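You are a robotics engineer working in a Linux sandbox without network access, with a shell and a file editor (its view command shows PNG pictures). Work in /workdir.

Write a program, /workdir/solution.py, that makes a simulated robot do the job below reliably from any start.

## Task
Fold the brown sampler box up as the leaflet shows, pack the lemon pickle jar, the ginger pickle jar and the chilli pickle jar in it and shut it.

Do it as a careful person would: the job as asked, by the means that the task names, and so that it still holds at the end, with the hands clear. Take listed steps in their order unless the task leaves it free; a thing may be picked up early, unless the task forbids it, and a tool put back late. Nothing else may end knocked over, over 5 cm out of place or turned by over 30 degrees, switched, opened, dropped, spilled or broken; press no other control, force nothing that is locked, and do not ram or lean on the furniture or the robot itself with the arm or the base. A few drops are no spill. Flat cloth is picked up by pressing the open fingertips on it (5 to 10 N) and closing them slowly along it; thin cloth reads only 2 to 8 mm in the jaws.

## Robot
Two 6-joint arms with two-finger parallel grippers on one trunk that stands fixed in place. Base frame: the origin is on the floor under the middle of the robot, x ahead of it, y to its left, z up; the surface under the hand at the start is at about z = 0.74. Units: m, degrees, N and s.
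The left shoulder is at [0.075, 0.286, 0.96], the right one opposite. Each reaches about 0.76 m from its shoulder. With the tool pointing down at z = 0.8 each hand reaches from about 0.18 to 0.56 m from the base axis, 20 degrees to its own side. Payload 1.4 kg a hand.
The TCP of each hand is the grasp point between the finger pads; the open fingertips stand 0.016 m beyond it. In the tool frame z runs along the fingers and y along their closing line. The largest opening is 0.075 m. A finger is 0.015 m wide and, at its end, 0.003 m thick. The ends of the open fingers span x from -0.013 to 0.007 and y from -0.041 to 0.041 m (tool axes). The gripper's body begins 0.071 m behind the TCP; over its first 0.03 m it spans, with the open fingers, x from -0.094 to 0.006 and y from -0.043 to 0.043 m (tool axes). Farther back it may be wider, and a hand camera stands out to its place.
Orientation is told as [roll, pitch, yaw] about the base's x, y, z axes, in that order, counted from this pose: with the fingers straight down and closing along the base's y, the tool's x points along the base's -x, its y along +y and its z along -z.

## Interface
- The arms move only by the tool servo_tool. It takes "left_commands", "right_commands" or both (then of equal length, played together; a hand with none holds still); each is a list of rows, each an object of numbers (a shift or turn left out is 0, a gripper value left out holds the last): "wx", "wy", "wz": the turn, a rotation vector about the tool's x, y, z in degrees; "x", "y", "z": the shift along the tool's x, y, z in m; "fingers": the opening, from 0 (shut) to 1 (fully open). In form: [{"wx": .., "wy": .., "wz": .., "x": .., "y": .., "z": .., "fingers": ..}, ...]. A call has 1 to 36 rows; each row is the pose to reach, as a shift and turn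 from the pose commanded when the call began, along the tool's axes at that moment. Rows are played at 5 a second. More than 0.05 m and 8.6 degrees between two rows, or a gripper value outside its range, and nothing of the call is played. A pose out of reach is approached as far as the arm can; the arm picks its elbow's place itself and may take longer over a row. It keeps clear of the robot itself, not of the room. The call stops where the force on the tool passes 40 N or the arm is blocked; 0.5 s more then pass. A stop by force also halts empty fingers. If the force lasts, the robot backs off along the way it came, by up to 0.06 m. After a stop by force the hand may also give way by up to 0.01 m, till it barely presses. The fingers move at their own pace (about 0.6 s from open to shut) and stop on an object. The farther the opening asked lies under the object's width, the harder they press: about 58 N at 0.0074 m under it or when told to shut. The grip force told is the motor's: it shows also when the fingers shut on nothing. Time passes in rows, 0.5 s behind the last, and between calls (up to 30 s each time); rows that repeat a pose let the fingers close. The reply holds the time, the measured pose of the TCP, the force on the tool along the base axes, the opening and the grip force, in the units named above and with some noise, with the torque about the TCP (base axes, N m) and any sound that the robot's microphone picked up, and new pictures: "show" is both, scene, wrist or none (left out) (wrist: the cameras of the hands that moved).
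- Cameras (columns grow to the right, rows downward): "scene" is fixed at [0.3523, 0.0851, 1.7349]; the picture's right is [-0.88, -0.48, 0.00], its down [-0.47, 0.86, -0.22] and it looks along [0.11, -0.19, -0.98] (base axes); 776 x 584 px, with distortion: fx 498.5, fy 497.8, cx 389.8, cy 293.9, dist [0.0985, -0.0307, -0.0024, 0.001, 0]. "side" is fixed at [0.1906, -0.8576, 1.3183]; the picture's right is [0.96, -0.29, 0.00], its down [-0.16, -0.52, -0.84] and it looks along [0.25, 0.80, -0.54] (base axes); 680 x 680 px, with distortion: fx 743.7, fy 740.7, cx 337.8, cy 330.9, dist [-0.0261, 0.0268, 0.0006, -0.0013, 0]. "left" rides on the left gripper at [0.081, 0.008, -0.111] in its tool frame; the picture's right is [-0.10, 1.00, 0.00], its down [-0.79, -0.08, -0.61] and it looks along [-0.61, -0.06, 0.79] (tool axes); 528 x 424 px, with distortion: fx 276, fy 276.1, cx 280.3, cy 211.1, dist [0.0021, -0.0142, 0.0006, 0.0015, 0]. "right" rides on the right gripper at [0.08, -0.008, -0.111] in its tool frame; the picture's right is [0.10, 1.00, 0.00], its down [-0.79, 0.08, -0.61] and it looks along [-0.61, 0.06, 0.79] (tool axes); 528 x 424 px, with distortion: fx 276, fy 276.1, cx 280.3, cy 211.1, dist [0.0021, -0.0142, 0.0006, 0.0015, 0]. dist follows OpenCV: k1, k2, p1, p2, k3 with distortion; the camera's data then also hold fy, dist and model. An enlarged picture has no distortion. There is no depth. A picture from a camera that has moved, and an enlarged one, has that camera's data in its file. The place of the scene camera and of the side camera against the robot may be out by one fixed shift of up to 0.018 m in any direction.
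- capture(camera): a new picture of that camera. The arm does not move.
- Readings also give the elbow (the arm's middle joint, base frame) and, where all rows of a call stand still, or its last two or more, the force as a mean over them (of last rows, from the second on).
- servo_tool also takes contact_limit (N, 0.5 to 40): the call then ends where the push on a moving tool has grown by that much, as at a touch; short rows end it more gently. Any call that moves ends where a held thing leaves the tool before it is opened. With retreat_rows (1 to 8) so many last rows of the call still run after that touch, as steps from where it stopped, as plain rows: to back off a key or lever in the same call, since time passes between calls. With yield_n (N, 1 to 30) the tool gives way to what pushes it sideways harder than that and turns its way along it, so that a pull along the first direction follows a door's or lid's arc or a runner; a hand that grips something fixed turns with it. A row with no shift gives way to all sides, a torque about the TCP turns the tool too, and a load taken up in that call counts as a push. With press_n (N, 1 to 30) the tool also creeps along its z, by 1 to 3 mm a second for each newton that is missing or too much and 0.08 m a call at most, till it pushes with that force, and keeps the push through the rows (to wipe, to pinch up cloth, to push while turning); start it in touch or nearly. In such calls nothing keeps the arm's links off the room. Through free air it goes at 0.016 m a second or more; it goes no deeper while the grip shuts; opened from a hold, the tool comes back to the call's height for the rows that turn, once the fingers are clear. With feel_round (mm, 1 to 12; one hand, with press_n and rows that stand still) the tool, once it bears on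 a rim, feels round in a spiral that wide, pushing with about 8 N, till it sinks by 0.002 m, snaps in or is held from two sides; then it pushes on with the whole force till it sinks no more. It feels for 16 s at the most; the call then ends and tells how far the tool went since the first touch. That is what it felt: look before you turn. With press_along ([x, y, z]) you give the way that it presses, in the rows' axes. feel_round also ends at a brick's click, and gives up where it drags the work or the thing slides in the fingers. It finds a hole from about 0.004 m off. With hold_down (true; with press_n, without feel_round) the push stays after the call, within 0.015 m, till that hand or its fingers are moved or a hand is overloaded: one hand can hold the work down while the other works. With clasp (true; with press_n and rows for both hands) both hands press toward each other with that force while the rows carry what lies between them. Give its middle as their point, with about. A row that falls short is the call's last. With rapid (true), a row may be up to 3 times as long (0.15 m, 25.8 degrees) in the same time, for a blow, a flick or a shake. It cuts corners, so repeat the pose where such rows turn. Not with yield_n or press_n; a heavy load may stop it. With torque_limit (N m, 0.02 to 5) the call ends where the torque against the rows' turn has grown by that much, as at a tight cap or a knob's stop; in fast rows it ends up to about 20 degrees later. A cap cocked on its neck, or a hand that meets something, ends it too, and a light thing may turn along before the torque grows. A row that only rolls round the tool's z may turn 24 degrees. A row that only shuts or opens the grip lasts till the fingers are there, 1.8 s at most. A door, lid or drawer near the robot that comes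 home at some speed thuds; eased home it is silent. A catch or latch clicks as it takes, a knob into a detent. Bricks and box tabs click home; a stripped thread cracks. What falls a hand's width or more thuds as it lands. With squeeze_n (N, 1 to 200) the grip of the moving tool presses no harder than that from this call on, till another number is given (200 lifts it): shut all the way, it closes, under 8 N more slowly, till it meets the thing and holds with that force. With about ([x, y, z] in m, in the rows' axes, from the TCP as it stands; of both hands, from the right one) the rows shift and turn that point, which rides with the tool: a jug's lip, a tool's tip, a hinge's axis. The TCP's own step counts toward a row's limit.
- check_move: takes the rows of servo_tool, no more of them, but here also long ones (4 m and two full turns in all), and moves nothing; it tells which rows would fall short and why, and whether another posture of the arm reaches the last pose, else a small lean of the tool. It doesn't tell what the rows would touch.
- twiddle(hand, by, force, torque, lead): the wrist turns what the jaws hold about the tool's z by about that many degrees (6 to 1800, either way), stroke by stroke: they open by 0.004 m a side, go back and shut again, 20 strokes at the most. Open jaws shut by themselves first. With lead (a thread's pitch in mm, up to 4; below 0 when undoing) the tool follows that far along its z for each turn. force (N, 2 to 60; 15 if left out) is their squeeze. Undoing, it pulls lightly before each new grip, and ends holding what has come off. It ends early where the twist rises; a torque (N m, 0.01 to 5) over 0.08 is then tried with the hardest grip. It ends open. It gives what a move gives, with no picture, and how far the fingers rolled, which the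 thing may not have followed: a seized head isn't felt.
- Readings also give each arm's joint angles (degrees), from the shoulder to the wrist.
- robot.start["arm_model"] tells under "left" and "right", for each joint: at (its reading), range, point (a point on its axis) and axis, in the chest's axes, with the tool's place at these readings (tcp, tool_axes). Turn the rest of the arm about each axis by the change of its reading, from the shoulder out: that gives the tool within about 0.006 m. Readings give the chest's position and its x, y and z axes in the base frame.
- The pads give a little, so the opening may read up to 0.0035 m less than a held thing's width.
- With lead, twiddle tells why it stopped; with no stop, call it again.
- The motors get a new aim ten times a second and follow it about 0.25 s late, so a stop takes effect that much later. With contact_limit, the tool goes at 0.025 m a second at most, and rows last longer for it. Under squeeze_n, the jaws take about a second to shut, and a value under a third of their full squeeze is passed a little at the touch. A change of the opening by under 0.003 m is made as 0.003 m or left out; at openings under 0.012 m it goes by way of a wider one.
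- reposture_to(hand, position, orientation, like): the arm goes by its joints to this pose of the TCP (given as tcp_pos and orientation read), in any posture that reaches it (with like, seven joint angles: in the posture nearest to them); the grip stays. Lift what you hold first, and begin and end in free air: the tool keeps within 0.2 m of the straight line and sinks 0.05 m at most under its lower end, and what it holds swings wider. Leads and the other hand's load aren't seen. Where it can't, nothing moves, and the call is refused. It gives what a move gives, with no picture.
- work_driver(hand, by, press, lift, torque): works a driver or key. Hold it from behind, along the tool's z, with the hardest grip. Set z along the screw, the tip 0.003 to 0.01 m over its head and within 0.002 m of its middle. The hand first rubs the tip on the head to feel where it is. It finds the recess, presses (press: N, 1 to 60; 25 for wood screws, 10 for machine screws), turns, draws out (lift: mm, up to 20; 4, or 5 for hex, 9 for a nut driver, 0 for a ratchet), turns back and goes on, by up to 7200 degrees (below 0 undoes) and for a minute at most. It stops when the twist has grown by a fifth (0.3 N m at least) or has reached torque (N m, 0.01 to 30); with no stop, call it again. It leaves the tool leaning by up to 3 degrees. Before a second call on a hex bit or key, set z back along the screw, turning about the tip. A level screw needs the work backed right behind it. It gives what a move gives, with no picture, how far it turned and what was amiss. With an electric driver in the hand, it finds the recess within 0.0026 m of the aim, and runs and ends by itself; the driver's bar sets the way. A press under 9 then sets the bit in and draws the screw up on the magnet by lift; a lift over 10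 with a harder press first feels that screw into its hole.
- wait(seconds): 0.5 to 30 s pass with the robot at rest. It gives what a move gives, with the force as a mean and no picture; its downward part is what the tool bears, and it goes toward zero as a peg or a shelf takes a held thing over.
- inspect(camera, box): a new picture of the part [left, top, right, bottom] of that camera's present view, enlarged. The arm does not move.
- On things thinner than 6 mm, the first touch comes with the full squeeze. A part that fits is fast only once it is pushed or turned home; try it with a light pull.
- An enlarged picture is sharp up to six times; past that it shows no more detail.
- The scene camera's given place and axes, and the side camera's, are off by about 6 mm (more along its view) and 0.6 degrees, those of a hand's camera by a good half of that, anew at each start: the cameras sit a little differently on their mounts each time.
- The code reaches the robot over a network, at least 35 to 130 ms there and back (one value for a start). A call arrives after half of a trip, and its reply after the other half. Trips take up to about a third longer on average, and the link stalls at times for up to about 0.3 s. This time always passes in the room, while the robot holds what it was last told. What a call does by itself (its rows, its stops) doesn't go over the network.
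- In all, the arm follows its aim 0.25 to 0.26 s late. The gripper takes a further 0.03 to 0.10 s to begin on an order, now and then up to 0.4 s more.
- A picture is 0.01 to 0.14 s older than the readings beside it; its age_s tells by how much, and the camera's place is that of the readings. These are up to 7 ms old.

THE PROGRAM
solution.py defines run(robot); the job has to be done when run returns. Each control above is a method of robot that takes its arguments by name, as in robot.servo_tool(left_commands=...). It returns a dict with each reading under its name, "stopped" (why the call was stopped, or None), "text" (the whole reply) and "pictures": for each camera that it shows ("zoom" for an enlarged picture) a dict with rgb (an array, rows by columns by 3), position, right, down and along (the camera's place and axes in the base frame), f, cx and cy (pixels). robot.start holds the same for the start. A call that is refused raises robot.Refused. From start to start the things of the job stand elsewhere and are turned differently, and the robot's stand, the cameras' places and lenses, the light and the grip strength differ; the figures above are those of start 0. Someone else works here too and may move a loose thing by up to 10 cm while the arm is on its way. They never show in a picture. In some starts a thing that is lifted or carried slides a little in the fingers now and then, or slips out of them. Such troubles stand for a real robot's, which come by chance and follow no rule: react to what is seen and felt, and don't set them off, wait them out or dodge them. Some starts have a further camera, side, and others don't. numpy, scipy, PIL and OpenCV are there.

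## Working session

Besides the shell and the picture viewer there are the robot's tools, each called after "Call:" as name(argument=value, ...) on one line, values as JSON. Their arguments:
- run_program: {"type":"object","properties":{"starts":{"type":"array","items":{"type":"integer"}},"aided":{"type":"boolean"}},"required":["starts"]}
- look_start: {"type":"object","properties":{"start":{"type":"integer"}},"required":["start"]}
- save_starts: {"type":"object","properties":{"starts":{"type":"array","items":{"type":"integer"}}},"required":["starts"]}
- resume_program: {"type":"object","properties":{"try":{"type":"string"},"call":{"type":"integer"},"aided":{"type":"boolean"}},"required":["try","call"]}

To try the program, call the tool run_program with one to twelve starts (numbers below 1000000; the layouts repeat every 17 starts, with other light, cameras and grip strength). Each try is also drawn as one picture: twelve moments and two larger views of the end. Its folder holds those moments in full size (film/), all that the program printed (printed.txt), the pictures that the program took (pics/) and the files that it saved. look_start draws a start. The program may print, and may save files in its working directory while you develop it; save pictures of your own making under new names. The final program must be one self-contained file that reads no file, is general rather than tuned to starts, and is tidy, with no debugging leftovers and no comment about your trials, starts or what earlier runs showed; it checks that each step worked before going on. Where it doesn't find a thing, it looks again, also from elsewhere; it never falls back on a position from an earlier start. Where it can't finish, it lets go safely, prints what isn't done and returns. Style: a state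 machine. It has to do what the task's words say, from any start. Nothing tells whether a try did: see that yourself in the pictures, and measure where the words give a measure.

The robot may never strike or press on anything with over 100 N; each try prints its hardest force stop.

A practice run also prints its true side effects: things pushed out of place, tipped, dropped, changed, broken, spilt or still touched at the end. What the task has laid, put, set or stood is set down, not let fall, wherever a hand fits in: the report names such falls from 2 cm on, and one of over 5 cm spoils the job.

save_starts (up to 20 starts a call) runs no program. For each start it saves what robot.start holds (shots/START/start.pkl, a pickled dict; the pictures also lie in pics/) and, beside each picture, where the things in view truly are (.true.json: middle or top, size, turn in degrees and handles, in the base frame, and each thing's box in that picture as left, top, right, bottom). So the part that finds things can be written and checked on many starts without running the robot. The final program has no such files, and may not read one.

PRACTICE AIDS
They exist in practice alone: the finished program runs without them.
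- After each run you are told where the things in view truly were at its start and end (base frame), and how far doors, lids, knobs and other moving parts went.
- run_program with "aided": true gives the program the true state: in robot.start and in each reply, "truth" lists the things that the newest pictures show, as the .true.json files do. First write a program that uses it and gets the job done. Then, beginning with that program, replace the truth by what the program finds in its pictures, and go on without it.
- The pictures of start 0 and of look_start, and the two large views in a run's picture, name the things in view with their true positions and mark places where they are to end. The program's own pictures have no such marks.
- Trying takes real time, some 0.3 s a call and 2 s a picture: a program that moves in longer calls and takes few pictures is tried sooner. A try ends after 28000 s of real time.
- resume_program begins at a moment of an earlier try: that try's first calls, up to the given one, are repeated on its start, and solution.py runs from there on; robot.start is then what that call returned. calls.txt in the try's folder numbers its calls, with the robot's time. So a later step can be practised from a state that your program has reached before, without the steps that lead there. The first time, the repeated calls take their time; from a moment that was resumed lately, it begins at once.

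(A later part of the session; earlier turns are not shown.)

```bash
cd /workdir; cat src/m5_job.py
```

```text
# ---------------------------------------------------------------- the job

# Where the box is worked on (x, y, heading), so that both arms reach the part in hand.
EAR_PLACE = (0.402, -0.05, 55)
ROLL_PLACE = (0.335, -0.125, 53)
TIP_PLACE = (0.41, -0.03, 48)
WING_PLACE = (0.415, -0.03, 60)
SHUT_PLACE = (0.396, -0.028, 75)
POCKETS = ((33, -10), (-32, -40), (-32, 20))


class Job(Hands):
    """The state machine: each state does one step, checks it and names the next state."""

    def survey(self):
        for hand in HANDS:
            self.rest(hand)
        self.search(np.arange(-180, 180, 5))
        self.see_jars('scene')
        for hand, views in (('right', ((40, 0, 35), (20, 20, -35))), ('left', ((60, 20, 35), (90, 30, -35)))):
            for u, v, lean in views:
                tip = self.tracker.box.point((u, v, 130))
                tip[:2] = np.clip(tip[:2], (0.34, -0.07), (0.42, 0.05))
                R = facing(self.arms[hand].radial(tip), 15) @ rot([1, 0, 0], lean * 0.6) @ rot(UP, lean)
                self.travel(hand, Aim(tip, R, 75))
                self.see_jars(hand)
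            self.rest(hand)
        return self.clear_table

    def swept(self, *places):
        """The points of the table that the box, as it is now, passes over on its way to these places."""
        surface = self.tracker.surface()
        return cKDTree(np.vstack([lying(*at).point(surface)[:, :2] for place in places for at in self.way_to(place)]))

    def clear_table(self):
        """Moves those jars aside that stand where the blank is going to be worked on."""
        for _ in range(5):
            self.find_jars(LIDS)
            swept = self.swept(EAR_PLACE, ROLL_PLACE)
            in_the_way = [jar for jar in LIDS if swept.query(self.tracker.jar(jar)[:2])[0] < 0.031]
            if not in_the_way:
                return self.side_walls
            for jar in sorted(in_the_way, key=lambda jar: -self.tracker.jar(jar)[:2].sum()):
                self.shift_jar(jar, swept)
            for hand in HANDS:
                self.rest(hand)
        raise Trouble('the jars stay in the way')

    # ---- side walls

    def side_walls(self):
        """Chooses a wall that is still to be raised, and the place on it where the right hand has most room."""
        todo = [s for s in (-1, 1) if SIDES[s] + ' wall' not in self.done]
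        if not todo:
            return self.back_ears
        planner, options = self.planner('right', 74), []
        for top, u, s in itertools.product((145, 135), (0, -25, 25, -50, 50), todo):
            crease = self.side(s, u)
            aims = [crease.finger(np.array([-14, 0, z]), 87, 74) for z in (60, 0)] + [self.clawing(crease, np.zeros(3), top + 3, 45)]
            room = min(25, planner.rate(aims, ignore=('table', 'card')))
            options.append((room - (145 - top) + self.tracker.angle(SIDES[s] + ' wall'), s, u, top))
        room, *self.hook = max(options, key=lambda option: option[0])
        if room < 0 and len(todo) == 2:
            return self.pull_blank
        require(room > -30, 'the side wall is out of reach')
        return self.claw_wall

    def pull_blank(self):
        """Draws the flat blank closer, with both fingertips on the table behind its far edge or its front edge."""
        def behind(pitch, gap, z, newtons=0):
            tip = self.tracker.box.point(np.add(edge, np.multiply(outward, gap)) + UP * z)
            return Aim(tip, facing(bearing(self.tracker.box.axes @ outward), pitch), 75, -UP * newtons)

        offset = self.tracker.box.local(lying(*EAR_PLACE).origin)
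        edge, outward = min((((-72, -131, 0), (0, -1, 0)), ((192.6, 0, 0), (1, 0, 0))), key=lambda option: offset @ option[1])
        stroke = np.clip(-offset @ outward, 30, 130)
        ways = [(hand, pitch) for pitch in (10, 20, 30, 40) for hand in ('right', 'left') if self.planner(hand, 75).rate(
            [behind(pitch, 24, 60), behind(pitch, 24, 0), behind(pitch, -stroke, 0)], ignore=('table', 'card', 'leaflet', 'arm')) > 3]
        require(ways, 'the blank is out of reach')
        hand, pitch = ways[0]
        self.approach(hand, lambda: behind(pitch, 18, 60), 'scene')
        self.go(hand, [behind(pitch, 18, z) for z in (25, 12, 6, 2)] + [behind(pitch, 18, 1, 4)] * 2)
        level = self.tracker.box.local(self.arms[hand].pose.tip)[2]
        self.go(hand, [behind(pitch, gap, level, 3) for gap in steps(18, 6 - stroke, 6)] + [behind(pitch, 10 - stroke, z) for z in (level, 15, 70)])
        self.tracker.put(*self.tracker.box.point(np.multiply(outward, -stroke))[:2], self.tracker.heading, 12)
        self.locate('scene', hand)
        self.rest(hand)
        return self.clear_table

    @staticmethod
    def clawing(crease, tip, lean, gap):
        """The jaws shut on a wall's width, the inner finger pressed into the crease; less so, once the wall has risen."""
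        k = ramp(lean, 105, 140)
        return crease.finger(tip, lean, gap, 0, force=-way(90 + 14 * k) * (27 - 5 * k))

    def claw_wall(self):
        """One finger stands in the crease, the other hooks the wall's edge, and the hand leans inward. The wall
        keeps half of that bend; once it stands steeply enough, the closing jaws turn it upright between them."""
        def stand(x, z, gap, newtons=0, lean=86.5):
            return crease.finger(np.array([x, 0, z]), lean, gap, force=-UP * newtons)._replace(at=None)

        def inner_tip():
            return crease.local(arm.pose.tip) - way(86.5 - 90) * arm.width / 2

        (s, u, top), arm = self.hook, self.arms['right']
        wall = SIDES[s] + ' wall'
        if self.tracker.angle(wall) < 5:
            self.approach('right', lambda: self.side(s, u).finger(np.array([-14, 0, 60]), 86.5, 73.5), 'scene')
        else:
            self.approach('right', lambda: self.side(s, u).finger(np.array([-14, 0, 40]), 86.5, 73.5))
        crease = self.side(s, u)
        self.go('right', [stand(-14, z, 73.5) for z in (25, 12, 6, 3)] + [stand(-14, 2, 73.5, n) for n in (5, 10, 10)])
        level = inner_tip()[2]
        self.go('right', [stand(-10, level, 61.5, 12)] + [stand(-3, level, 49.5, n) for n in (12, 12, 27, 27)])
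        self.tracker.loosen(2, **{wall: 15})
        self.squeeze('right', 24)
        if arm.width < 8:
            return self.bend_wall
        width, tip = arm.width, inner_tip()
        self.go('right', [self.clawing(crease, tip, lean, width) for lean in [88.5] + steps(88.5, top, 6) + [top] * 2])
        held = arm.width > width - 12
        self.go('right', [crease.finger(tip, top, 57.5, force=-UP * 10)] * 2 + [crease.finger(tip + UP * 5, top, 59.5)]
                + [crease.finger(tip + (-9, 0, 8), lean, 68) for lean in steps(top, 86.5)] + [stand(-14, 40, 73.5)], squeeze_n=200)
        self.tracker.expect(wall, self.tracker.angle(wall) / 2 + 26 * held, 12)
        return self.claw_wall

    def bend_wall(self):
        """Pinches the upright wall and bends it far enough inward that it stays up."""
        s, u, _ = self.hook
        wall, crease = SIDES[s] + ' wall', self.side(s, u)
        self.go('right', [crease.astride(88, 14, 3), crease.astride(88, 14, 15)], squeeze_n=200)
        self.pinch('right', crease.astride(88, 0, 15), 1, 4.5, f'the {wall}')
        self.tracker.expect(wall, 86, 3)
        self.tracker.loosen(4)
        self.locate('right')
        self.carry('right', EAR_PLACE)
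        crease = self.side(s, self.tracker.box.local(self.arms['right'].pose.tip)[0])
        self.go('right', [crease.astride(angle, 0, 15) for angle in steps(88, 145)])
        self.rig.wait(15)
        require(self.arms['right'].width > 1, f'the {wall} slipped out of the jaws')
        self.go('right', [crease.astride(angle, 0, 15) for angle in steps(145, 82)] + [crease.astride(82, 30, r) for r in (17, 25, 95)])
        self.tracker.expect(wall, 72, 7)
        self.tracker.loosen(4)
        self.locate('right', 'scene')
        require(self.tracker.angle(wall) > 62, f'the {wall} does not stay up')
        self.done.add(wall)
        return self.side_walls

    # ---- ears

    def back_ears(self):
        self.place_tray(EAR_PLACE)
        self.hold_down('left', 165, 20, 25)
        for s in SIDES:
            self.fold_ear('right', f'{SIDES[s]} back ear', lambda: self.back_ear_aims(s), 84)
        self.lift_off('left')
        return self.front_ears

    def place_tray(self, place):
        """Brings the tray back to its place, should it have slid away."""
        if np.abs((self.way_to(place)[0] - place) / (0.01, 0.012, 4)).max() > 1:
            self.take_far_wall()
            self.carry('right', place)
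            self.let_go('right')

    def front_ears(self):
        self.rest('left')
        self.take_far_wall()
        self.go('right', [self.on_far_wall(84, 0, force=-UP * 12)])
        self.tracker.expect('far wall', 84, 2)
        self.fold_ear('left', 'near front ear', self.near_front_ear_aims, 62)
        self.fold_ear('left', 'far front ear', self.far_front_ear_aims, 62)
        self.go('right', [self.on_far_wall(84, 0)])
        return self.roll_front

    def fold_ear(self, hand, ear, aims, least):
        if ear not in self.done:
            self.approach(hand, lambda: aims()[0])
            self.go(hand, aims())
            self.tracker.loosen(2, **{ear.split()[0] + ' wall': 6})
            require(self.measure(ear, (least + 8, 50, 10), hand, 'scene') > least, f'the {ear} does not stay in')
            self.done.add(ear)

    def at_ear(self, s, end, along, inside, height=26, gap=0, lean=86, pitch=0, yaw=0, push=(0, 0)):
        """The inner fingertip, told from the hinge of an ear at the back (end -1) or the front (end 1)."""
        wall, crease, beyond = self.tracker.angle(SIDES[s] + ' wall'), self.side(s, end * 83.2), ALONG * -end
        inward, (c, n) = way(wall + 90), cs(pitch)
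        tip = way(wall) * height + inward * inside + beyond * along
        aim = crease.aim(tip, -way(lean) * c - ALONG * n, rot(np.cross(beyond, inward), yaw) @ ALONG, gap, beyond * push[0] + inward * push[1], tip)
        return aim._replace(tip=aim.tip + aim.R[:, 1] * np.sign(aim.R[:, 1] @ crease.axes[:, 0]) * gap / 2000)

    def back_ear_aims(self, s):
        """One finger sweeps the ear round and squeezes it against the side wall, which the other finger backs.
        The hand leans away from the ear at first, so that it pushes low down and does not tip the wall over."""
        def sweep(angle, height=26):
            c, n = cs(angle)
            return self.at_ear(s, -1, 45 * c + 12 * ramp(angle, 50, 100), np.interp(angle, (70, 150), (45, 40)) * n - 5 * c, height,
                               np.interp(angle, (20, 75, 100, 150), (0, 58, 57, 36)), np.interp(angle, (-20, 15, 30, 80), (82, 67, 67, 86)),
                               np.interp(angle, (20, 80), (10 - 10 * s, 28)), np.interp(angle, (10, 45, 60, 100), (22, 48, 48, 0)), np.array([-n, c]) * 2.5 * ramp(angle, 0, 60))

        def astride(along, inside, gap, pitch=28, height=24):
            return self.at_ear(s, -1, along, inside, height, gap, pitch=pitch)

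        return [sweep(-20, 75), sweep(-20, 45)] + [sweep(angle) for angle in [-20] + steps(-20, 150, 10)] \
            + [astride(-30, 20, 32), astride(-41, 12, 24)] + [astride(-41, 4.5, 6)._replace(opening=0)] * 5 \
            + [astride(-41, 14, 26)] * 2 + [astride(-41, 14, 26, 25, 55), astride(-35, 14, 26, 15, 80)]

    def near_front_ear_aims(self):
        def sweep(angle, height=26):
            c, n = cs(angle)
            inside = 43 * n - 5 * c
            return self.at_ear(1, 1, 44 * c + 8 * ramp(angle, 0, 70), inside, height, max(0, inside + 12), np.interp(angle, (30, 110), (60, 86)),
                               10 - 6 * ramp(angle, 0, 70), 0, np.array([-n, c]) * 2.5 * ramp(angle, 0, 60))

        return [sweep(-20, 75), sweep(-20, 45)] + [sweep(angle) for angle in [-20] + steps(-20, 140, 10) + [140] * 4] \
            + [self.at_ear(1, 1, -27, 30, height, 42, pitch=pitch) for height, pitch in ((26, 4), (50, 8), (75, 14))]

    def far_front_ear_aims(self):
        """The shut fingers draw the ear in, while the other hand holds its wall."""
        def sweep(angle, height=30):
            c, n = cs(angle)
            return self.front(-83 + 46 * n - 14 * max(c, 0)).jaws((46 * c - 3.3, 0, height), 75, 0, 32 - 10 * ramp(angle, 0, 90))

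        return [sweep(-15, 80), sweep(-15, 50)] + [sweep(angle) for angle in [-15] + steps(-15, 125, 10) + [125] * 4 + steps(125, 105)] + [sweep(105, 85)]

    # ---- front wall

    def roll_front(self):
        def behind(front, roll, lean, gap=0):
            """The inner finger behind the inner wall, with the front wall at one angle and the roll at another."""
            tip = way(front) * 49.1 + way(front + roll / 2) * 6.9 + way(front + roll) * 33 + way(front + roll - 90) * 3
            return self.front(25).finger(tip, lean, gap, pitch=16)

        def beside(angle, up=0):
            """The shut fingers outside the near wall, which has to stand as upright as it can for its ear to be caught."""
            return self.side(1, 45).jaws(way(angle) * 38 + way(angle - 90) * 5 + UP * up, min(angle, 86) / 2 + 40, 0)

        def low(u, z):
            return self.front(25).jaws((u - 86.5, 0, z - HALF), 47, 0, 18)

        self.take_far_wall()
        self.carry('right', ROLL_PLACE)
        self.approach('left', lambda: beside(40, 45))
        self.go('left', [beside(40)] + [beside(angle) for angle in steps(40, 96) + [96] * 3 + steps(96, 55, 3)] + [beside(40), beside(40, 45)])
        self.tracker.expect('near wall', 73, 4)
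        self.approach('left', lambda: low(205, 70))
        grip = self.arms['right'].pose
        self.go('right', [raised(grip, 28)], pace=0.25)
        self.go('left', [low(212, 40), low(210, 10), low(175, 8)])
        self.go('right', [raised(grip, 14), grip, self.on_far_wall(88, 0), self.on_far_wall(88, 0, force=-UP * 15)], pace=0.3)
        self.go('left', [behind(a, a / 4, 47 + a * 0.13) for a in steps(5, 90, 7)])
        self.go('left', [behind(90, roll, 60, min(60, (roll - 22) * 1.2)) for roll in steps(22, 90)])
        self.go('left', [behind(90, roll, 60, 60) for roll in (100, 112, 112, 100, 88, 88) * 4])
        self.go('left', [behind(90, 90 + 45 * k, 60 + 25 * k, 60 - 23 * k) for k in np.linspace(0, 1, 8)])
        self.go('left', [behind(90, 135 + 40 * k, 85 + 5 * k, 37 - 24 * k) for k in np.linspace(0, 1, 8)])
        self.pinch('left', Aim(), 7.5, 12, 'the rolled front wall')
        self.pinching.add('left')
        for name, angle in (('front', 90), ('top', 72), ('inner', 108), ('near wall', 89), ('far wall', 89), ('near front ear', 90), ('far front ear', 90)):
            self.tracker.expect(name, angle, 2)
        self.go('right', [self.on_far_wall(88, 0)])
        self.let_go('right')
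        return self.lock_front

    def lock_front(self):
        """The left hand keeps the roll together while the right fingertips press its tabs into the slots."""
        def on_top(z, newtons=0):
            return self.tracker.box.aim((81.5, -48, z), (0, 0.1, -1), (-1, 0, 0), 0, -UP * newtons)

        self.locate('left')
        self.go('left', [self.on_roll(25, 20, 14, 16)] * 2 + [self.on_roll(42, 22, 14, 35)] + [self.on_roll(42, 22, 10, 35)] * 3)
        self.tracker.loosen(2)
        self.approach('right', lambda: on_top(85))
        self.rig.heard = ''
        self.go('right', [on_top(z) for z in (66, 60, 56)] + [on_top(53, n) for n in (4, 8, 12)])
        for newtons in (18, 24, 29, 34):
            self.go('right', [on_top(52, newtons - 3), on_top(52, newtons), on_top(52, newtons)])
            if 'click' in self.rig.heard:
                break
        self.go('right', [on_top(55), on_top(100)])
        require('click' in self.rig.heard, 'the tabs did not click into their slots')
        self.tracker.expect('top', 80, 0.5)
        self.tracker.expect('inner', 100, 0.5)
        self.rest('right')
        self.let_go('left')
        return self.back_wall

    # ---- back wall, wings and flap

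    def back_wall(self):
        """Creases the lid and then the back wall by tipping the tray over them while they lie on the table."""
        self.take_front_wall()
        self.carry('left', TIP_PLACE)
        box, aim_for = self.tracker.box, self.grip_on_box('left')

        def tipped(angle, hinge, newtons=0):
            c, s = cs(angle)
            axes, edge = box.axes @ rot(ALONG, -angle), box.point((hinge + (83 - hinge) * (1 - c) + 30 * s, 0, 0))
            return aim_for(Frame(edge - axes[:, 0] * hinge / 1000, axes))._replace(force=-UP * newtons, at=edge - box.axes[:, 0] * (135.4 + hinge) / 1000)

        self.go('left', [tipped(a, -135.4, 2 * ramp(a, 0, 30)) for a in steps(0, 94, 5) + [94] * 4 + steps(94, 0, 6)])
        self.go('left', [tipped(a, -86.5, 6 * ramp(a, 0, 25)) for a in steps(0, 88, 5) + [88] * 4]
                + [tipped(a, -86.5, 2 * ramp(a, 40, 88)) for a in steps(88, 0, 6)])
        require(self.arms['left'].width > 7, 'the box slipped out of the jaws')
        self.tracker.expect('back', 42, 6)
        self.tracker.expect('lid', 45, 8)
        self.tracker.loosen(4)
        self.locate('scene', 'left')
        require(self.tracker.angle('back') > 25, 'the back wall does not stay up')
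        return self.wings

    def lid(self, slope=None):
        """The frame of the lid as it stands, or as it would stand if it were pushed to this slope."""
        back, lid = self.tracker.angle('back'), self.tracker.angle('lid')
        change = 0 if slope is None else slope - back - lid
        return self.tracker.panel('lid', back=back + 0.25 * change, lid=lid + 0.75 * change)

    def slope(self):
        return self.tracker.angle('back') + self.tracker.angle('lid')

    def wings(self):
        self.take_front_wall()
        self.carry('left', WING_PLACE)
        for s in SIDES:
            wing = SIDES[s] + ' wing'
            if self.tracker.angle(wing) < 50:
                self.bend_wing(s)
            for _ in range(3):
                if wing not in self.done:
                    self.squeeze_wing(s)
            require(wing in self.done, f'the {wing} does not stay in')
        return self.flap

    def bend_wing(self, s):
        wing = SIDES[s] + ' wing'

        def on_wing(angle, opening, slope=70, out=0):
            tip = self.lid(slope).crease((-257, s * 77, 0), (0, s, 0), (-1, 0, 0)).point(way(angle) * 20)
            crease = self.lid(70).crease((-257, s * 77, 0), (0, s, 0), (-1, 0, 0))
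            return withdrawn(crease.aim(np.zeros(3), -ALONG, -way(angle), opening)._replace(tip=tip), out)

        self.approach('right', lambda: on_wing(self.tracker.angle(wing), 60, self.slope(), 70))
        angle, slope = self.tracker.angle(wing), self.slope()
        self.go('right', [on_wing(angle, 60, slope)] + [on_wing(angle, 60 - 45 * k, slope + (70 - slope) * k) for k in (0.3, 0.6, 1)])
        self.pinch('right', on_wing(angle, 0), 1, 4.5, f'the {wing}')
        self.go('right', [on_wing(a, 0) for a in steps(angle, 138) + [138] * 2 + steps(138, 75)] + [on_wing(75, 16)] * 2 + [on_wing(75, 25, out=70)])
        self.tracker.expect(wing, 72, 8)
        self.tracker.loosen(2, back=5, lid=7)
        self.locate('scene', 'right')
        require(self.tracker.angle(wing) > 50, f'the {wing} does not stay bent')

    def squeeze_wing(self, s):
        """One finger stays behind the lid while the other sweeps the wing over and squeezes it flat against the lid."""
        wing = SIDES[s] + ' wing'

        def astride(v, inner, outer, newtons=0, out=0):
            aim = self.lid(min(self.slope(), 78)).aim((0, 0, 0), (1, 0, 0), (0, -s, 0), inner - outer, (0, -s * newtons, 0))
            return aim._replace(tip=self.lid().point((-253 - out, s * v, (inner + outer) / 2)))

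        self.approach('right', lambda: astride(112, 33, -20, out=80))
        self.go('right', [astride(112, 33, -20)])
        self.go('right', [astride(*step) for step in ((90, 33, -20, 1), (78, 33, -16, 3), (66, 30, -12, 3.5), (56, 26, -8, 3.5),
                                                     (50, 19, -5, 3), (45, 13, -3, 2), (40, 11, -3, 2))], pace=0.25)
        self.go('right', [astride(40, 4.5, -1.5)._replace(opening=0)] * 8)
        flat = 2 < self.arms['right'].width < 9
        self.go('right', [astride(56, 15, -10), astride(80, 30, -15), astride(104, 30, -15), astride(104, 30, -15, out=90)])
        self.tracker.expect(wing, 91 if flat else 80, 4)
        self.tracker.loosen(2, back=3, lid=5)
        self.locate('scene', 'right')
        if flat and self.tracker.angle(wing) > 86:
            self.done.add(wing)

    def flap(self):
        def on_flap(slope, lean, opening, out=0):
            return withdrawn(self.lid(slope).crease((-298.4, 25, 0), (-1, 0, 0), ALONG).astride(lean - slope, opening, 18, 25), out)

        def standing(opening, out=0):
            return on_flap(self.slope(), self.slope() + self.tracker.angle('flap') - 8, opening, out)

        self.take_front_wall()
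        self.rest('right')
        self.carry('left', SHUT_PLACE)
        if self.tracker.angle('flap') < 55:
            self.approach('right', lambda: standing(70, 55))
            self.go('right', [standing(70), standing(40), standing(12)])
            lean = 68 + self.tracker.angle('flap')
            self.pinch('right', on_flap(68, lean, 0), 1, 4.5, 'the flap')
            self.go('right', [on_flap(*at, 0) for at in np.vstack([np.linspace((68, lean), (22, 160), 12), np.linspace((22, 160), (45, 120), 6)])]
                    + [on_flap(45, 120, 20)] * 2 + [on_flap(45, 120, 30, 60)])
            self.tracker.expect('flap', 70, 7)
            self.tracker.loosen(2, back=5, lid=9)
            self.rest('right')
            self.locate('scene', 'left')
            require(self.tracker.angle('flap') > 55, 'the flap does not stay bent')
        self.let_go('left')
        return self.pack

    # ---- jars and lid

    def packed(self, jar):
        return np.abs(self.tracker.box.local(self.tracker.jar(jar))[:2]).max() < 68

    def pack(self):
        for hand in HANDS:
            self.rest(hand)
        self.find_jars([jar for jar in LIDS if jar not in self.done])
        for _ in range(8):
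            outside = [jar for jar in LIDS if not self.packed(jar)]
            if not outside:
                return self.shut
            taken = [self.tracker.box.local(self.tracker.jar(jar))[:2] for jar in LIDS if jar not in outside]
            pocket = max(POCKETS, key=lambda pocket: min([50] + [np.linalg.norm(other - pocket) for other in taken]))
            target = self.tracker.box.point((*pocket, 3)), self.tracker.heading - 90
            moves = [(move.pitch, jar, move) for jar in outside if (move := self.plan_move(jar, [target]))]
            if moves:
                self.pack_jar(*min(moves)[1:])
            else:
                self.shift_jar(max(outside, key=lambda jar: self.grasps(jar)[:1]), self.swept(SHUT_PLACE))
        raise Trouble('the jars do not stay in the box')

    def pack_jar(self, jar, move):
        if self.pick(jar, move):
            self.set_down(jar, move)
            self.tracker.loosen(1)
            require(jar in self.see_jars(move.hand) | self.see_jars('scene') and self.packed(jar), f'the {jar} jar is not in the box')
            self.done.add(jar)

    def shut(self):
        """The right hand raises the back wall and brings the lid down; the left tucks the flap in and presses the lid home."""
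        def at_back(u, z, lean=16, newtons=0):
            crease = self.tracker.box.crease((-86.5, 0, HALF), (-1, 0, 0), ALONG)
            return crease.finger(np.array([-86.5 - u, 0, z - HALF]), lean, -75, pitch=8, force=unit([-1, 0, -0.3]) * newtons)

        def at_front(u, z, lean=50, force=None):
            return self.front().jaws((u - 86.5, 0, z - HALF), lean, 0, 22, force)

        def at_flap(gape, angle, out=0, newtons=0):
            u, _, z = (-86.5, 0, 50.4) + way(gape) * 163 + way(gape - angle) * 25 + way(gape - angle + 90) * (HALF + out)
            return at_front(u, z, 40, -unit([1, 0, 0.15]) * newtons)

        self.approach('left', lambda: at_front(125, 80))
        self.go('left', [at_front(115, 44), at_front(87, 44)], pace=0.5)
        self.tracker.loosen(1)
        self.approach('right', lambda: at_back(-210, 25, 26))
        self.go('right', [at_back(-180, 11, 19)] + [at_back(u, z) for u, z in ((-160, 11), (-140, 11), (-122, 11), (-119, 19), (-116, 27))])
        push = ((-112, 31, 2), (-108, 33, 3), (-104, 34, 4), (-100, 34, 5), (-96, 34, 6), (-92, 34, 7), (-88, 34, 7), (-88, 34, 7))
        self.rig.move({'left': [at_front(87, 44, force=np.array([-n, 0, 0])) for _, _, n in push],
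                       'right': [at_back(u, z, 16, n) for u, z, n in push]})
        self.go('right', [at_back(-88, 34, lean, 6) for lean in steps(16, 56, 5)])
        self.go('left', [at_front(u, 44) for u in (92, 100, 125)] + [at_front(135, 60)])
        self.tracker.expect('back', 89, 2)
        self.tracker.expect('lid', 70, 7)
        self.tracker.loosen(6, flap=4)
        self.locate('left', 'scene')
        gape, flap = 180 - self.slope(), self.tracker.angle('flap')
        require(gape < 32 and min(self.tracker.angle(SIDES[s] + ' wing') for s in SIDES) > 75, 'the wings did not go in')
        self.go('left', [at_front(120, 100, 48), at_flap(gape, flap, 15), at_flap(gape, flap, 2)]
                + [at_flap(gape, angle, 0, min(4, (angle - flap) / 9)) for angle in steps(flap, 108)]
                + [at_flap(angle, 108 - (gape - angle) / 4, 0, 4) for angle in steps(gape, 12, 4)])
        self.go('right', [at_back(-88, 34, lean, 3) for lean in steps(56, 68, 4)])
        self.go('left', [at_front(100, 66, 40), at_front(105, 110, 60), at_front(62, 110, 70)]
                + [at_front(62, z, 70) for z in (90, 80, 70, 62, 56, 53)] + [at_front(62, 53, 70, -UP * 8)] * 2)
        self.rig.move({'left': [at_front(62, 80, 70), at_front(130, 130, 70)], 'right': [at_back(-100, 45, 66), at_back(-140, 80, 60)]})
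        return self.inspect

    def inspect(self):
        for hand in HANDS:
            self.rest(hand)
        for name, angle in (('back', 88), ('lid', 90), ('flap', 88)):
            self.tracker.expect(name, angle, 4)
        self.tracker.loosen(4)
        self.locate('scene')
        require(self.slope() > 172, 'the lid does not stay shut')
        return None
```

```bash
cd /workdir; cat src/m2_see.py src/m6_run.py src/dev.py
```

```text
# ---------------------------------------------------------------- seeing

LIDS = {'lemon': (0.22, 1.3, 0.75), 'ginger': (0.59, 0.82, 0.38), 'chilli': (1.05, 0.18, 0.05)}
LID_HEIGHT = TABLE + 0.0365


class Picture:
    """An undistorted picture with its camera data and the colour features that tell card from the rest."""

    def __init__(self, data):
        rgb = data['rgb']
        self.f, self.centre = data['f'], np.array([data['cx'], data['cy']])
        if 'dist' in data:
            K = np.array([[self.f, 0, data['cx']], [0, data.get('fy', self.f), data['cy']], [0, 0, 1]])
            plain = K.copy()
            plain[1, 1] = self.f
            rgb = cv2.undistort(np.maximum(rgb, 1), K, np.array(data['dist'], float), None, plain)
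        self.rgb = rgb
        self.position = np.array(data['position'], float)
        u, _, v = np.linalg.svd(np.stack([data['right'], data['down'], data['along']], 1))
        self.axes = u @ v
        r, g, b = np.log(cv2.GaussianBlur(rgb.astype(np.float32), (0, 0), 0.7) + 6).transpose(2, 0, 1)
        self.warmth, self.redness, self.light = g - b + 0.3 * (r - g), r - g, (r + g) / 2
        self.hidden = cv2.dilate((rgb.max(2) == 0).astype(np.float32), np.ones((5, 5)))

    def pixels(self, X):
        return X[..., :2] / np.maximum(X[..., 2:], 1e-3) * self.f + self.centre

    def hide(self, corners, margin):
        """Leaves out the part of the picture that a convex body covers; its corners are in the camera's axes."""
        a, b = corners[corners[:, 2] > 0.02][:, None], corners[corners[:, 2] <= 0.02][None]
        if len(a):
            cut = a + (b - a) * (a[..., 2:] - 0.02) / (a[..., 2:] - b[..., 2:])
            uv = self.pixels(np.vstack([a[:, 0], cut.reshape(-1, 3)]))
            hull = cv2.convexHull(np.round(np.clip(uv, -9000, 9000)).astype(np.int32))
            cv2.fillConvexPoly(self.hidden, hull, 1)
            cv2.polylines(self.hidden, [hull], True, 1, 2 * margin + 1)

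    def hide_balls(self, centres, radii):
        for X, r in zip(centres, radii):
            if X[2] > r:
                size = r * self.f * np.linalg.norm(X) / X[2] ** 2
                cv2.circle(self.hidden, tuple(np.round(self.pixels(X)).astype(int).tolist()), int(size) + 1, 1, -1)

    def lid_colour(self, jar):
        """How like the colour of this jar's lid each pixel is. Gloss pales a lid, but leaves its hue."""
        redness, yellowness, true_hue = LIDS[jar]
        r, g, b = cv2.GaussianBlur(self.rgb.astype(np.float32), (0, 0), 0.7).transpose(2, 0, 1)
        hue = (g - b) / np.maximum(r - b, 1)
        away = np.hypot(self.redness - redness, self.warmth - 0.3 * self.redness - yellowness)
        like = ramp(away, 0.55, 0.35) * ramp(r - b, 45, 60) * ramp(np.abs(hue - true_hue), 0.19, 0.14)
        like *= ramp(self.light - cv2.dilate(self.light * (like > 0.5), np.ones((31, 31))), -0.65, -0.45)
        share = cv2.blur(like, (51, 51)) + 1e-4
        lid_hue, lid_chroma, lid_light = (cv2.blur(layer * like, (51, 51)) / share for layer in (hue, r - b, self.light))
        gloss = ramp(np.abs(hue - lid_hue), 0.14, 0.09) * ramp((r - b) / (lid_chroma + 1), 0.35, 0.5) * ramp(self.light - lid_light, 0, 0.1)
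        return np.maximum(like, gloss * ramp(share, 0.01, 0.03))

    def sample(self, layer, uv, outside=0):
        uv = uv.astype(np.float32)
        return cv2.remap(layer, uv[..., 0], uv[..., 1], cv2.INTER_LINEAR, None, cv2.BORDER_CONSTANT, outside)

    def cuts(self, uv, normal, reach):
        """Warmth, light and cover along the normals through these points."""
        grid = uv[:, None] + np.arange(-reach - 4, reach + 5)[None, :, None] * normal[:, None]
        along = (normal[:, ::-1] * [1, -1])[:, None]
        warmth, light = (np.mean([self.sample(layer, grid + k * along) for k in (-3, -1.5, 0, 1.5, 3)], 0)
                         for layer in (self.warmth, self.light))
        return warmth, light, np.maximum(self.sample(self.hidden, grid + 2 * along, 1), self.sample(self.hidden, grid - 2 * along, 1))


def at(cut, k):
    return cut[:, 4 + k:cut.shape[1] - 4 + k]


def drop(cut):
    return (at(cut, -1) + at(cut, -2) - at(cut, 1) - at(cut, 2)) / 2


def ramp(x, low, high):
    return np.clip((x - low) / (high - low), 0, 1)


def thinned(strength):
    peak = cv2.dilate(strength.astype(np.float32), np.ones((1, 5)))
    return strength ** 4 / np.maximum(peak, 1e-3) ** 3 / np.maximum(peak, 1) / 2


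def card_edges(picture, uv, normal, tags, reach):
    """How much each offset along the normals looks like an edge of card, and which points are in sight."""
    warmth, light, hidden = picture.cuts(uv, normal, reach)
    inside = warmth[:, :reach + 2][hidden[:, :reach + 2] < 0.1]
    warmth = warmth - (np.percentile(inside, 65) if len(inside) else 0)
    card = ramp(np.abs(at(warmth, -3) + at(warmth, -4)) / 2, 0.2, 0.11)
    rim = np.maximum(drop(warmth) - 0.03, 0) / 0.1 + ramp(drop(light), 0.15, 0.6) * 0.6
    rim *= 0.3 + 0.7 * np.maximum(ramp(np.minimum(at(warmth, 3), at(warmth, 4)), -0.06, -0.14), ramp(at(light, -3) - at(light, 3), 0.5, 0.8))
    shade = np.abs(drop(light) - (at(light, -4) - at(light, -2) + at(light, 2) - at(light, 4)) * 0.4)
    seen = np.maximum(at(hidden, -3), at(hidden, 3)) < 0.1
    return thinned(np.where(tags[:, 1:], np.maximum(shade - 0.03, 0) / 0.15, rim) * card * seen), seen[:, reach]


def align(edges, A, start, scatter, weight):
    """The whitened state z that best lays the points on their edges, when they move by A @ z pixels."""
    reach = edges.shape[1] // 2
    t, rows = np.arange(-reach, reach + 1), np.arange(len(A))
    Z = np.vstack([start, start + np.random.default_rng(0).normal(size=(1500, len(start))) * scatter])

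    def blurred(table, sigma):
        return table @ np.exp(-0.5 * ((t[:, None] - t[None]) / sigma) ** 2)

    def look_up(table, Z):
        k = np.clip((Z - start) @ A.T + reach, 0, 2 * reach - 1e-3)
        i = k.astype(int)
        return table[rows, i] * (1 - k + i) + table[rows, i + 1] * (k - i)

    def cost(mass, Z):
        return 0.5 * (Z ** 2).sum(1) - 2 * np.log(1 + np.minimum(look_up(mass, Z), 1.5) / 0.25) @ weight

    sigmas = [s for s in (7, 5, 3.5, 2.5) if s < reach / 3] + [1.8, 1.3, 1.3]
    for keep, sigma in zip([40, 40, 20, 20, 10, 10, 10], sigmas):
        mass, moment = blurred(edges, sigma), blurred(edges * t, sigma)
        Z = Z[np.argsort(cost(mass, Z))[:keep if scatter else 1]]
        for _ in range(3):
            m = look_up(mass, Z)
            w = 4 * weight * m / (m + 0.25) / sigma ** 2
            target = look_up(moment, Z) / (m + 1e-6) + A @ start
            H = (A.T * w[:, None]) @ A + np.eye(len(start))
            Z = np.linalg.solve(H, ((w * target) @ A)[..., None])[..., 0]
    best = np.argmin(cost(mass, Z))
    return Z[best], H[best], np.minimum(look_up(mass, Z)[best] * 1.5, 1)


def fit_outline(picture, x0, P, outline, score, guess=None):
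    """Updates the state (x0, P) so that a model's outline lies on the picture's edges.

    outline(x) gives a function from the state to points in the camera's axes, the ways along and
    across the edge at each point, their weights and their tags; score rates offsets across the edges."""
    values, vectors = np.linalg.eigh(P)
    L = vectors[:, values > 1e-13] * np.sqrt(values[values > 1e-13])
    z = np.zeros(L.shape[1]) if guess is None else np.linalg.lstsq(L, guess - x0, rcond=None)[0]
    for limit, scatter in ((48, 1.0), (20, 0.3), (7, 0.0)):
        x = x0 + L @ z
        points, along, across, weight, tags = outline(x)
        X = points(x)
        uv = picture.pixels(X)
        keep = (X[:, 2] > 0.03) & (uv > 0).all(1) & (uv < picture.rgb.shape[1::-1]).all(1)
        if keep.sum() < 12:
            return None
        uv, tags = uv[keep], tags[keep]
        along, across = (picture.pixels(X + d / 1000)[keep] - uv for d in (along, across))
        normal = unit(along)[:, ::-1] * [1, -1]
        normal *= np.sign((normal * across).sum(1) + 1e-9)[:, None]
        moved = np.array([picture.pixels(points(x + d)[keep]) - uv for d in np.eye(len(x)) * 1e-5])
        A = (moved * normal).sum(2).T / 1e-5 @ L
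        reach = int(np.clip(3 * np.percentile(np.linalg.norm(A, axis=1), 95) + 4, 7, limit))
        edges, seen = score(picture, uv, normal, tags, reach)
        weight = weight[keep] * np.minimum(1, np.linalg.norm(along, axis=1) * 0.8)
        z, H, support = align(edges, A, z, scatter, weight)
    return dict(x=x0 + L @ z, P=L @ np.linalg.inv(H) @ L.T, surprise=z @ z,
                tags=tags[seen], support=support[seen], weight=weight[seen], uv=uv[seen])


def hand_pieces(opening):
    """Corners of the two fingers and the body, in the tool's axes, from the point between the fingertips."""
    finger = np.array([(7, 0, 1), (-14, 0, 1), (7, 4, 1), (7, 25, -58), (7, 27, -78), (7, 0, -88), (-84, 0, -78), (-84, 14, -88)])
    finger = finger + [0, opening / 2, 0]
    body = np.array(list(itertools.product((-94, 14), (-60, 60), (-80, -200))))
    return finger / 1000, finger * [1, -1, 1] / 1000, body / 1000


def finger_outline():
    """Points on the outline of the open fingers as their own camera sees it, with the ways along and across."""
    corners = np.array([(5, 58, -51), (5, 51.6, -36), (5, 45.8, -21), (7, 40.5, 0),
                        (7, 39.2, 0), (-14.4, 39.2, -3), (-24.3, 39.2, -16), (-38.1, 39.2, -38)])
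    ways = [(0, 1, 0)] * 3 + [(0, 0, 1)] + [(0, -1, 0)] * 3
    rows = np.array([(a + (b - a) * (k + 0.5) / n, unit(b - a), way)
                     for a, b, n, way in zip(corners, corners[1:], (5, 5, 7, 1, 0, 6, 6), ways) for k in range(n)])
    return np.vstack([rows, rows * [1, -1, 1]]).transpose(1, 0, 2)


def finger_edges(picture, uv, normal, tags, reach):
    light = picture.cuts(uv, normal, reach)[1]
    return thinned(np.maximum(-drop(light) - 0.05, 0) / 0.25 * ramp(at(light, -3), 4.5, 4.1)), np.ones(len(uv), bool)


def fit_mount(picture, position, axes):
    """The camera's true place and axes on its hand, from where its picture shows the open fingers."""
    X, along, across = finger_outline()

    def outline(_):
        return (lambda x: (X / 1000 - position - x[:3]) @ turn(x[3:]) @ axes,
                along @ axes, across @ axes, np.full(len(X), 0.5), np.arange(len(X)))

    fit = fit_outline(picture, np.zeros(6), np.diag([0.003] * 3 + [0.3 * RAD] * 3) ** 2, outline, finger_edges)
    return position + fit['x'][:3], turn(fit['x'][3:]) @ axes, fit['support'].mean()


def box_outline(edges, place):
    """The outline function of the box, where place(x) gives its crease angles and its pose in the camera."""
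    def outline(x):
        angles, R, t = place(x)
        panel, flat, along, across, backed = edges.visible(angles, -R.T @ t * 1000)

        def points(x):
            angles, R, t = place(x)
            Rs, ts = unfold(angles)
            return (np.einsum('nij,nj->ni', Rs[panel], flat) + ts[panel]) @ R.T / 1000 + t

        return points, along @ R.T, across @ R.T, np.where(backed, 0.08, 0.2), np.stack([panel, backed], 1)
    return outline


def spot_lid(picture, eye, jar):
    """The middle of a jar's lid and how well its patch of colour fits, or None. eye is the camera's frame."""
    mask = cv2.morphologyEx((picture.lid_colour(jar) > 0.5).astype(np.uint8), cv2.MORPH_CLOSE, np.ones((3, 3)))
    rim = np.array([(22 * cs(a)[0], 22 * cs(a)[1], z) for a in range(0, 360, 15) for z in (-3.5, 3.5)]) / 1000
    best = None
    for contour in cv2.findContours(mask, cv2.RETR_EXTERNAL, cv2.CHAIN_APPROX_NONE)[0]:
        hull = cv2.convexHull(contour).astype(np.float32)
        m = cv2.moments(hull)
        if m['m00'] < 40:
            continue
        ray = eye.axes @ np.r_[(np.array([m['m10'], m['m01']]) / m['m00'] - picture.centre) / picture.f, 1]
        place = eye.origin + ray * (LID_HEIGHT - eye.origin[2]) / min(ray[2], -0.05)
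        if place[0] - place[1] < 0.15 or np.linalg.norm(place[:2] - (0.5, 0)) > 0.45:
            continue
        model = cv2.convexHull(picture.pixels(eye.local(place + rim) / 1000).astype(np.float32))
        common = cv2.intersectConvexConvex(hull, model)[0]
        fit = common / (m['m00'] + cv2.contourArea(model) - common) * (cv2.contourArea(contour) / m['m00']) ** 0.5
        if fit > (best[1] if best else 0.5):
            best = place, fit
    return best


def spot_box(picture, eye, surface, centre, headings):
    """The likeliest places and headings of a box with these surface points, by its brown shape in a picture."""
    cell = 0.005
    ticks = np.arange(-120, 121) * cell
    grid = np.stack(np.meshgrid(centre[0] + ticks, centre[1] + ticks, TABLE), -1)[:, :, 0]
    uv = picture.pixels(eye.local(grid) / 1000)
    seen = 1 - picture.sample(picture.hidden, uv, 1)
    warmth, redness, light = (picture.sample(layer, uv) for layer in (picture.warmth, picture.redness, picture.light))
    near = (seen > 0.5) & (np.linalg.norm(grid[..., :2] - centre[:2], axis=2) < 0.3)
    table, bright = np.percentile(warmth[near], 15), np.percentile(light[near], 60)
    card = ramp(warmth - table, 0.17, 0.27) * ramp(redness, 0.5, 0.4) * ramp(light - bright, -1.0, -0.7)
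    found = []
    for heading in headings:
        X = lying(*centre[:2], heading).point(surface)
        X = eye.origin + (X - eye.origin) * (TABLE - eye.origin[2]) / (X[:, 2:] - eye.origin[2])
        ij = np.clip(np.round((X[:, :2] - centre[:2]) / cell).astype(int) + 80, 0, 160)
        shape = np.zeros((161, 161), np.uint8)
        shape[ij[:, 1], ij[:, 0]] = 1
        shape = cv2.morphologyEx(shape, cv2.MORPH_CLOSE, np.ones((3, 3)))
        template = 2.0 * shape - cv2.dilate(shape, np.ones((11, 11)))
        score = cv2.filter2D((2 * card - 1) * seen, -1, template, borderType=cv2.BORDER_CONSTANT) * (near | (seen <= 0.5))
        best = np.unravel_index(np.argmax(score), score.shape)
        found.append((score[best], *grid[best][:2], heading))
    return [place[1:] for place in sorted(found, reverse=True)[:4]]
    # ---- the machine

    def free_hands(self):
        """Lets go of whatever the hands hold, without dropping it, and draws them back."""
        for hand, arm in self.arms.items():
            pose, holds = arm.pose, arm.grip > 8 and arm.width > 1
            if holds and arm.width > 36 and pose.tip[2] > TABLE + 0.02:
                self.go(hand, [raised(pose, 11 - (pose.tip[2] - TABLE) * 1000)], contact_limit=12)
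                pose = arm.pose
            if self.planner(hand, arm.width).gaps(arm.q[None])['card'][0] < 0.03 or pose.tip[2] < TABLE + 0.05:
                pose = pose._replace(opening=min(arm.width + 12, 75) if holds else None)
                self.go(hand, [pose] * 3 + [withdrawn(pose, 30), raised(withdrawn(pose, 30), 50)], squeeze_n=200)
        self.pinching.clear()

    def recover(self):
        self.free_hands()
        for hand in HANDS:
            self.rest(hand)
        self.tracker.loosen(10, **{name: 10 for name in NAMES[1:] if self.tracker.angle(name) > 10})
        self.locate('scene')

    def work(self, state):
        failures = collections.Counter()
        while state:
            try:
                state = state()
            except Trouble as trouble:
                print(f'{state.__name__}: {trouble}')
                failures[state.__name__] += 1
                if failures[state.__name__] > 2:
                    return
                self.recover()


def run(robot):
    job = Job(robot)
    job.work(job.survey)


# ================================================================ development harness
import builtins, pickle, glob, os, time as _time, traceback, inspect as _ins
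np.set_printoptions(precision=0, suppress=True, linewidth=200)
_log = open('log.txt', 'w')
def print(*a): builtins.print(*a, file=_log, flush=True)
TRUE = {'front wall': 'front', 'wall top': 'top', 'inner wall': 'inner', 'back wall': 'back', 'lid': 'lid', 'lid flap': 'flap'}
for _a, _b in (('left', 'far'), ('right', 'near')):
    TRUE.update({_a + ' side': _b + ' wall', _a + ' front ear': _b + ' front ear', _a + ' back ear': _b + ' back ear', _a + ' lid wing': _b + ' wing'})
def short(n): return ''.join(w[0] for w in n.split()[:-1]).upper() + n.split()[-1][:3 if ' ' not in n else 2]
class Proxy:
    def __init__(s, robot): s.robot, s.start, s.n, s.last, s.truth = robot, robot.start, 0, robot.start, {}
    def __getattr__(s, name):
        def call(**k):
            r = getattr(s.robot, name)(**k); s.n += 1
            if 'time' in r: s.last = r
            if name in ('capture', 'inspect') and 'truth' in r: s.truth = {t['name']: t for t in r['truth']}
            odd = [l for l in r['text'].split('\n') if not l.startswith(('left_', 'right_', 'chest', 'time', 'left joints', 'right joints', 'stops so far'))]
            if odd and name == 'servo_tool': print('   !', where(), ' | '.join(odd).replace('out of reach, approached as far as the arm can', 'OOR').replace('; the commanded pose is now the measured one', '').replace(' (the readings are from after the stop)', '')[:200])
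            return r
        return call
def where():
    f = _ins.currentframe(); out = []
    while f:
        if hasattr(Job, f.f_code.co_name) and f.f_code.co_name not in ('go', 'look', 'locate', 'work', 'see_jars'): out.append('%s:%d' % (f.f_code.co_name, f.f_lineno))
        f = f.f_back
    return out[0].split(':')[0] + '<' + out[1] if len(out) > 1 and hasattr(Hands, out[0].split(':')[0]) else out[0] if out else ''
class D: job = None; k = 0; state = ''; quiet = False
def overlay(view, fit, text):
    tr, p = D.job.tracker, view.picture; im = p.rgb[:, :, ::-1].copy(); eye = tr.eye(view)
    panel, flat = tr.outline.visible(tr.x[6:20], tr.box.local(eye.origin))[:2]; Rs, ts = unfold(tr.x[6:20])
    X = eye.local(tr.box.point(np.einsum('nij,nj->ni', Rs[panel], flat) + ts[panel])) / 1000
    for uv in np.clip(p.pixels(X[X[:, 2] > .03]), -99, 9999): cv2.circle(im, (int(uv[0] * 4), int(uv[1] * 4)), 4, (0, 255, 0) if fit else (0, 0, 255), -1, cv2.LINE_AA, 2)
    im = cv2.resize(im, (528, int(im.shape[0] * 528 / im.shape[1])), interpolation=cv2.INTER_AREA)[:424]
    cv2.putText(im, text, (3, 36), 0, .6, (0, 255, 255), 1, cv2.LINE_AA); cv2.imwrite('a%03d.png' % D.k, im); D.k += 1
def compare():
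    tr, T = D.job.tracker, D.job.rig.robot.truth; out = ''
    for n, m in TRUE.items():
        t = T.get('brown sampler box ' + n)
        if t and (abs(t['now'] - D.seen.get(m, (0, 0))[0]) > 2 or abs(tr.angle(m) - t['now'] - D.seen.get(m, (0, 0))[1]) > 2.5):
            out += ' %s=%.0f%+.0f' % (short(m), t['now'], tr.angle(m) - t['now']); D.seen[m] = t['now'], tr.angle(m) - t['now']
    b = T.get('brown sampler box')
    if b:
        e = np.r_[(tr.x[:2] - b['centre'][:2]) * 1000, tr.heading - b['yaw'] + 90]; at = np.r_[np.array(b['centre'][:2]) * 1000, b['yaw'] - 90, b['tilt']]
        if np.abs(at - D.seen.get('at', 0)).max() > 2.5: out += ' box(%.0f %.0f %.0f t%.0f)' % tuple(at); D.seen['at'] = at
        if np.abs(e - D.seen.get('e', 0)).max() > 2: out += ' err(%.0f %.0f %.1f)' % tuple(e); D.seen['e'] = e
    return out
D.seen = {}
_observe, _move = Tracker.observe, Rig.move
def observe(tr, view):
    fit = _observe(tr, view); text = where()
    if text.startswith('search') or D.quiet: return fit
    s = 'NONE' if fit is None else 's%.2f z%.0f' % (np.average(fit['support'], weights=fit['weight']), fit['surprise']); c = compare()
    if c or fit is None or fit['surprise'] > 20 or D.state in WATCH: print('  a%d %s %s %s%s' % (D.k, view.camera[0].upper(), text, s, c))
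    overlay(view, fit, text); return fit
def move(rig, ways, *a, **k):
    try: _move(rig, ways, *a, **k)
    finally:
        if D.state in WATCH and not where().startswith('travel'):
            B = rig.tracker.box
            for h in ways:
                arm = rig.arms[h]; extra = ''
                if WATCH[D.state]:
                    cam = WATCH[D.state] if WATCH[D.state] != 'hand' else h; extra = 'a%d' % D.k
                    x, P, post = rig.tracker.x.copy(), rig.tracker.P.copy(), dict(rig.tracker.posture)
                    overlay(rig.view(cam, B.point((-40, 0, 30)), .2), None, where()); extra += compare()
                    rig.tracker.x, rig.tracker.P, rig.tracker.posture = x, P, post
                print('    %s %s tip%s F%s w%.1f g%.0f %s' % (where(), h[0], B.local(arm.pose.tip), arm.force @ B.axes, arm.width, arm.grip, extra))
_measure = Hands.measure
def measure(job, crease, guesses, *cameras):
    tr = job.tracker; views = {c: job.view(c) for c in cameras}; T = {TRUE[n[18:]]: t['now'] for n, t in job.rig.robot.truth.items() if n[18:] in TRUE}
    keep = [(v.camera, {k: a for k, a in v.picture.__dict__.items() if k not in ('warmth', 'redness', 'light')}, v.carrier.origin, v.carrier.axes, v.mount, v.modes) for v in views.values()]
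    pickle.dump((crease, guesses, tr.x, tr.P, keep, T), open('m%03d.pkl' % D.k, 'wb'))
    job.view, D.quiet = views.get, True
    try: r = _measure(job, crease, guesses, *cameras)
    finally: D.quiet = False; del job.view
    print('  a%d measure %s %.0f%s' % (D.k, crease, r, compare()))
    for v in views.values(): overlay(v, True, 'measure ' + crease)
    return r
Tracker.observe, Rig.move, Hands.measure = observe, move, measure
def run(robot):
    proxy = Proxy(robot)
    if robot.start['time'] > .5:
        num = os.getcwd().split('start')[-1]; best = None
        for f in sorted(glob.glob('/workdir/runs/*_start%s/snap*.pkl' % num)):
            n, state, last, blob = pickle.load(open(f, 'rb'))
            d = abs(last['time'] - robot.start['time']) * .002 + sum(np.linalg.norm(np.array(last[h + '_tcp_pos']) - robot.start[h + '_tcp_pos']) for h in HANDS)
            if best is None or d <= best[0]: best = d, f, n, state, blob
        print('resumed', round(best[0], 4), best[1]); proxy.n, state = best[2:4]
        job = Job.__new__(Job); job.rig = Rig.__new__(Rig); job.tracker = Tracker(); blob = pickle.loads(best[4])
        job.depth = .7; job.__dict__.update(blob['job']); job.tracker.__dict__.update(blob['tracker']); job.rig.__dict__.update(blob['rig'])
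        job.rig.robot, job.rig.tracker = proxy, job.tracker; job.arms = job.rig.arms = {}
        for h, d in blob['arms'].items():
            arm = job.arms[h] = Arm.__new__(Arm); arm.__dict__.update(d); arm.tracker = job.tracker
            arm.chain = Chain.__new__(Chain); arm.chain.__dict__.update(d['chain'])
        state = FROM or state
    else: job, state = Job(proxy), 'survey'
    D.job = job
    def wrapped(name):
        method = getattr(job, name)
        def state():
            D.state = name
            blob = dict(job={k: v for k, v in job.__dict__.items() if k not in ('rig', 'tracker', 'arms') and not callable(v)},
                        tracker={k: v for k, v in job.tracker.__dict__.items() if k != 'outline'},
                        rig={k: v for k, v in job.rig.__dict__.items() if k not in ('robot', 'tracker', 'arms')},
                        arms={h: {k: (v.__dict__ if k == 'chain' else v) for k, v in a.__dict__.items() if k != 'tracker'} for h, a in job.arms.items()})
            pickle.dump((proxy.n, name, {k: v for k, v in proxy.last.items() if k != 'pictures'}, pickle.dumps(blob)), open('snap%03d.pkl' % proxy.n, 'wb'))
            print('== %s call %d t%.0f cpu%.0f' % (name, proxy.n, proxy.last['time'], _time.process_time()))
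            if name == STOP: raise SystemExit
            try: return method()
            except Trouble as t:
                tb = [f for f in traceback.extract_tb(t.__traceback__) if hasattr(Job, f.name)]
                print('TROUBLE', t, [(f.name, f.lineno) for f in tb])
                for cam in ('scene', 'left', 'right'):
                    overlay(job.rig.view(cam, job.tracker.box.point((0, 0, 30)), .3), None, 'TROUBLE'); print('  a%d %s' % (D.k - 1, compare()))
                if not RECOVER: raise SystemExit
                raise
        state.__name__ = name
        return state
    for name in STATES: setattr(job, name, wrapped(name))
    try: job.work(getattr(job, state))
    except SystemExit: pass
    except Exception: print(traceback.format_exc()[-900:])
    print('END call %d t%.0f cpu%.0f' % (proxy.n, proxy.last['time'], _time.process_time()))
STATES = 'survey clear_table pull_blank side_walls claw_wall bend_wall back_ears front_ears roll_front lock_front back_wall wings flap pack shut inspect'.split()
WATCH, STOP, FROM, RECOVER = {}, None, None, False
```

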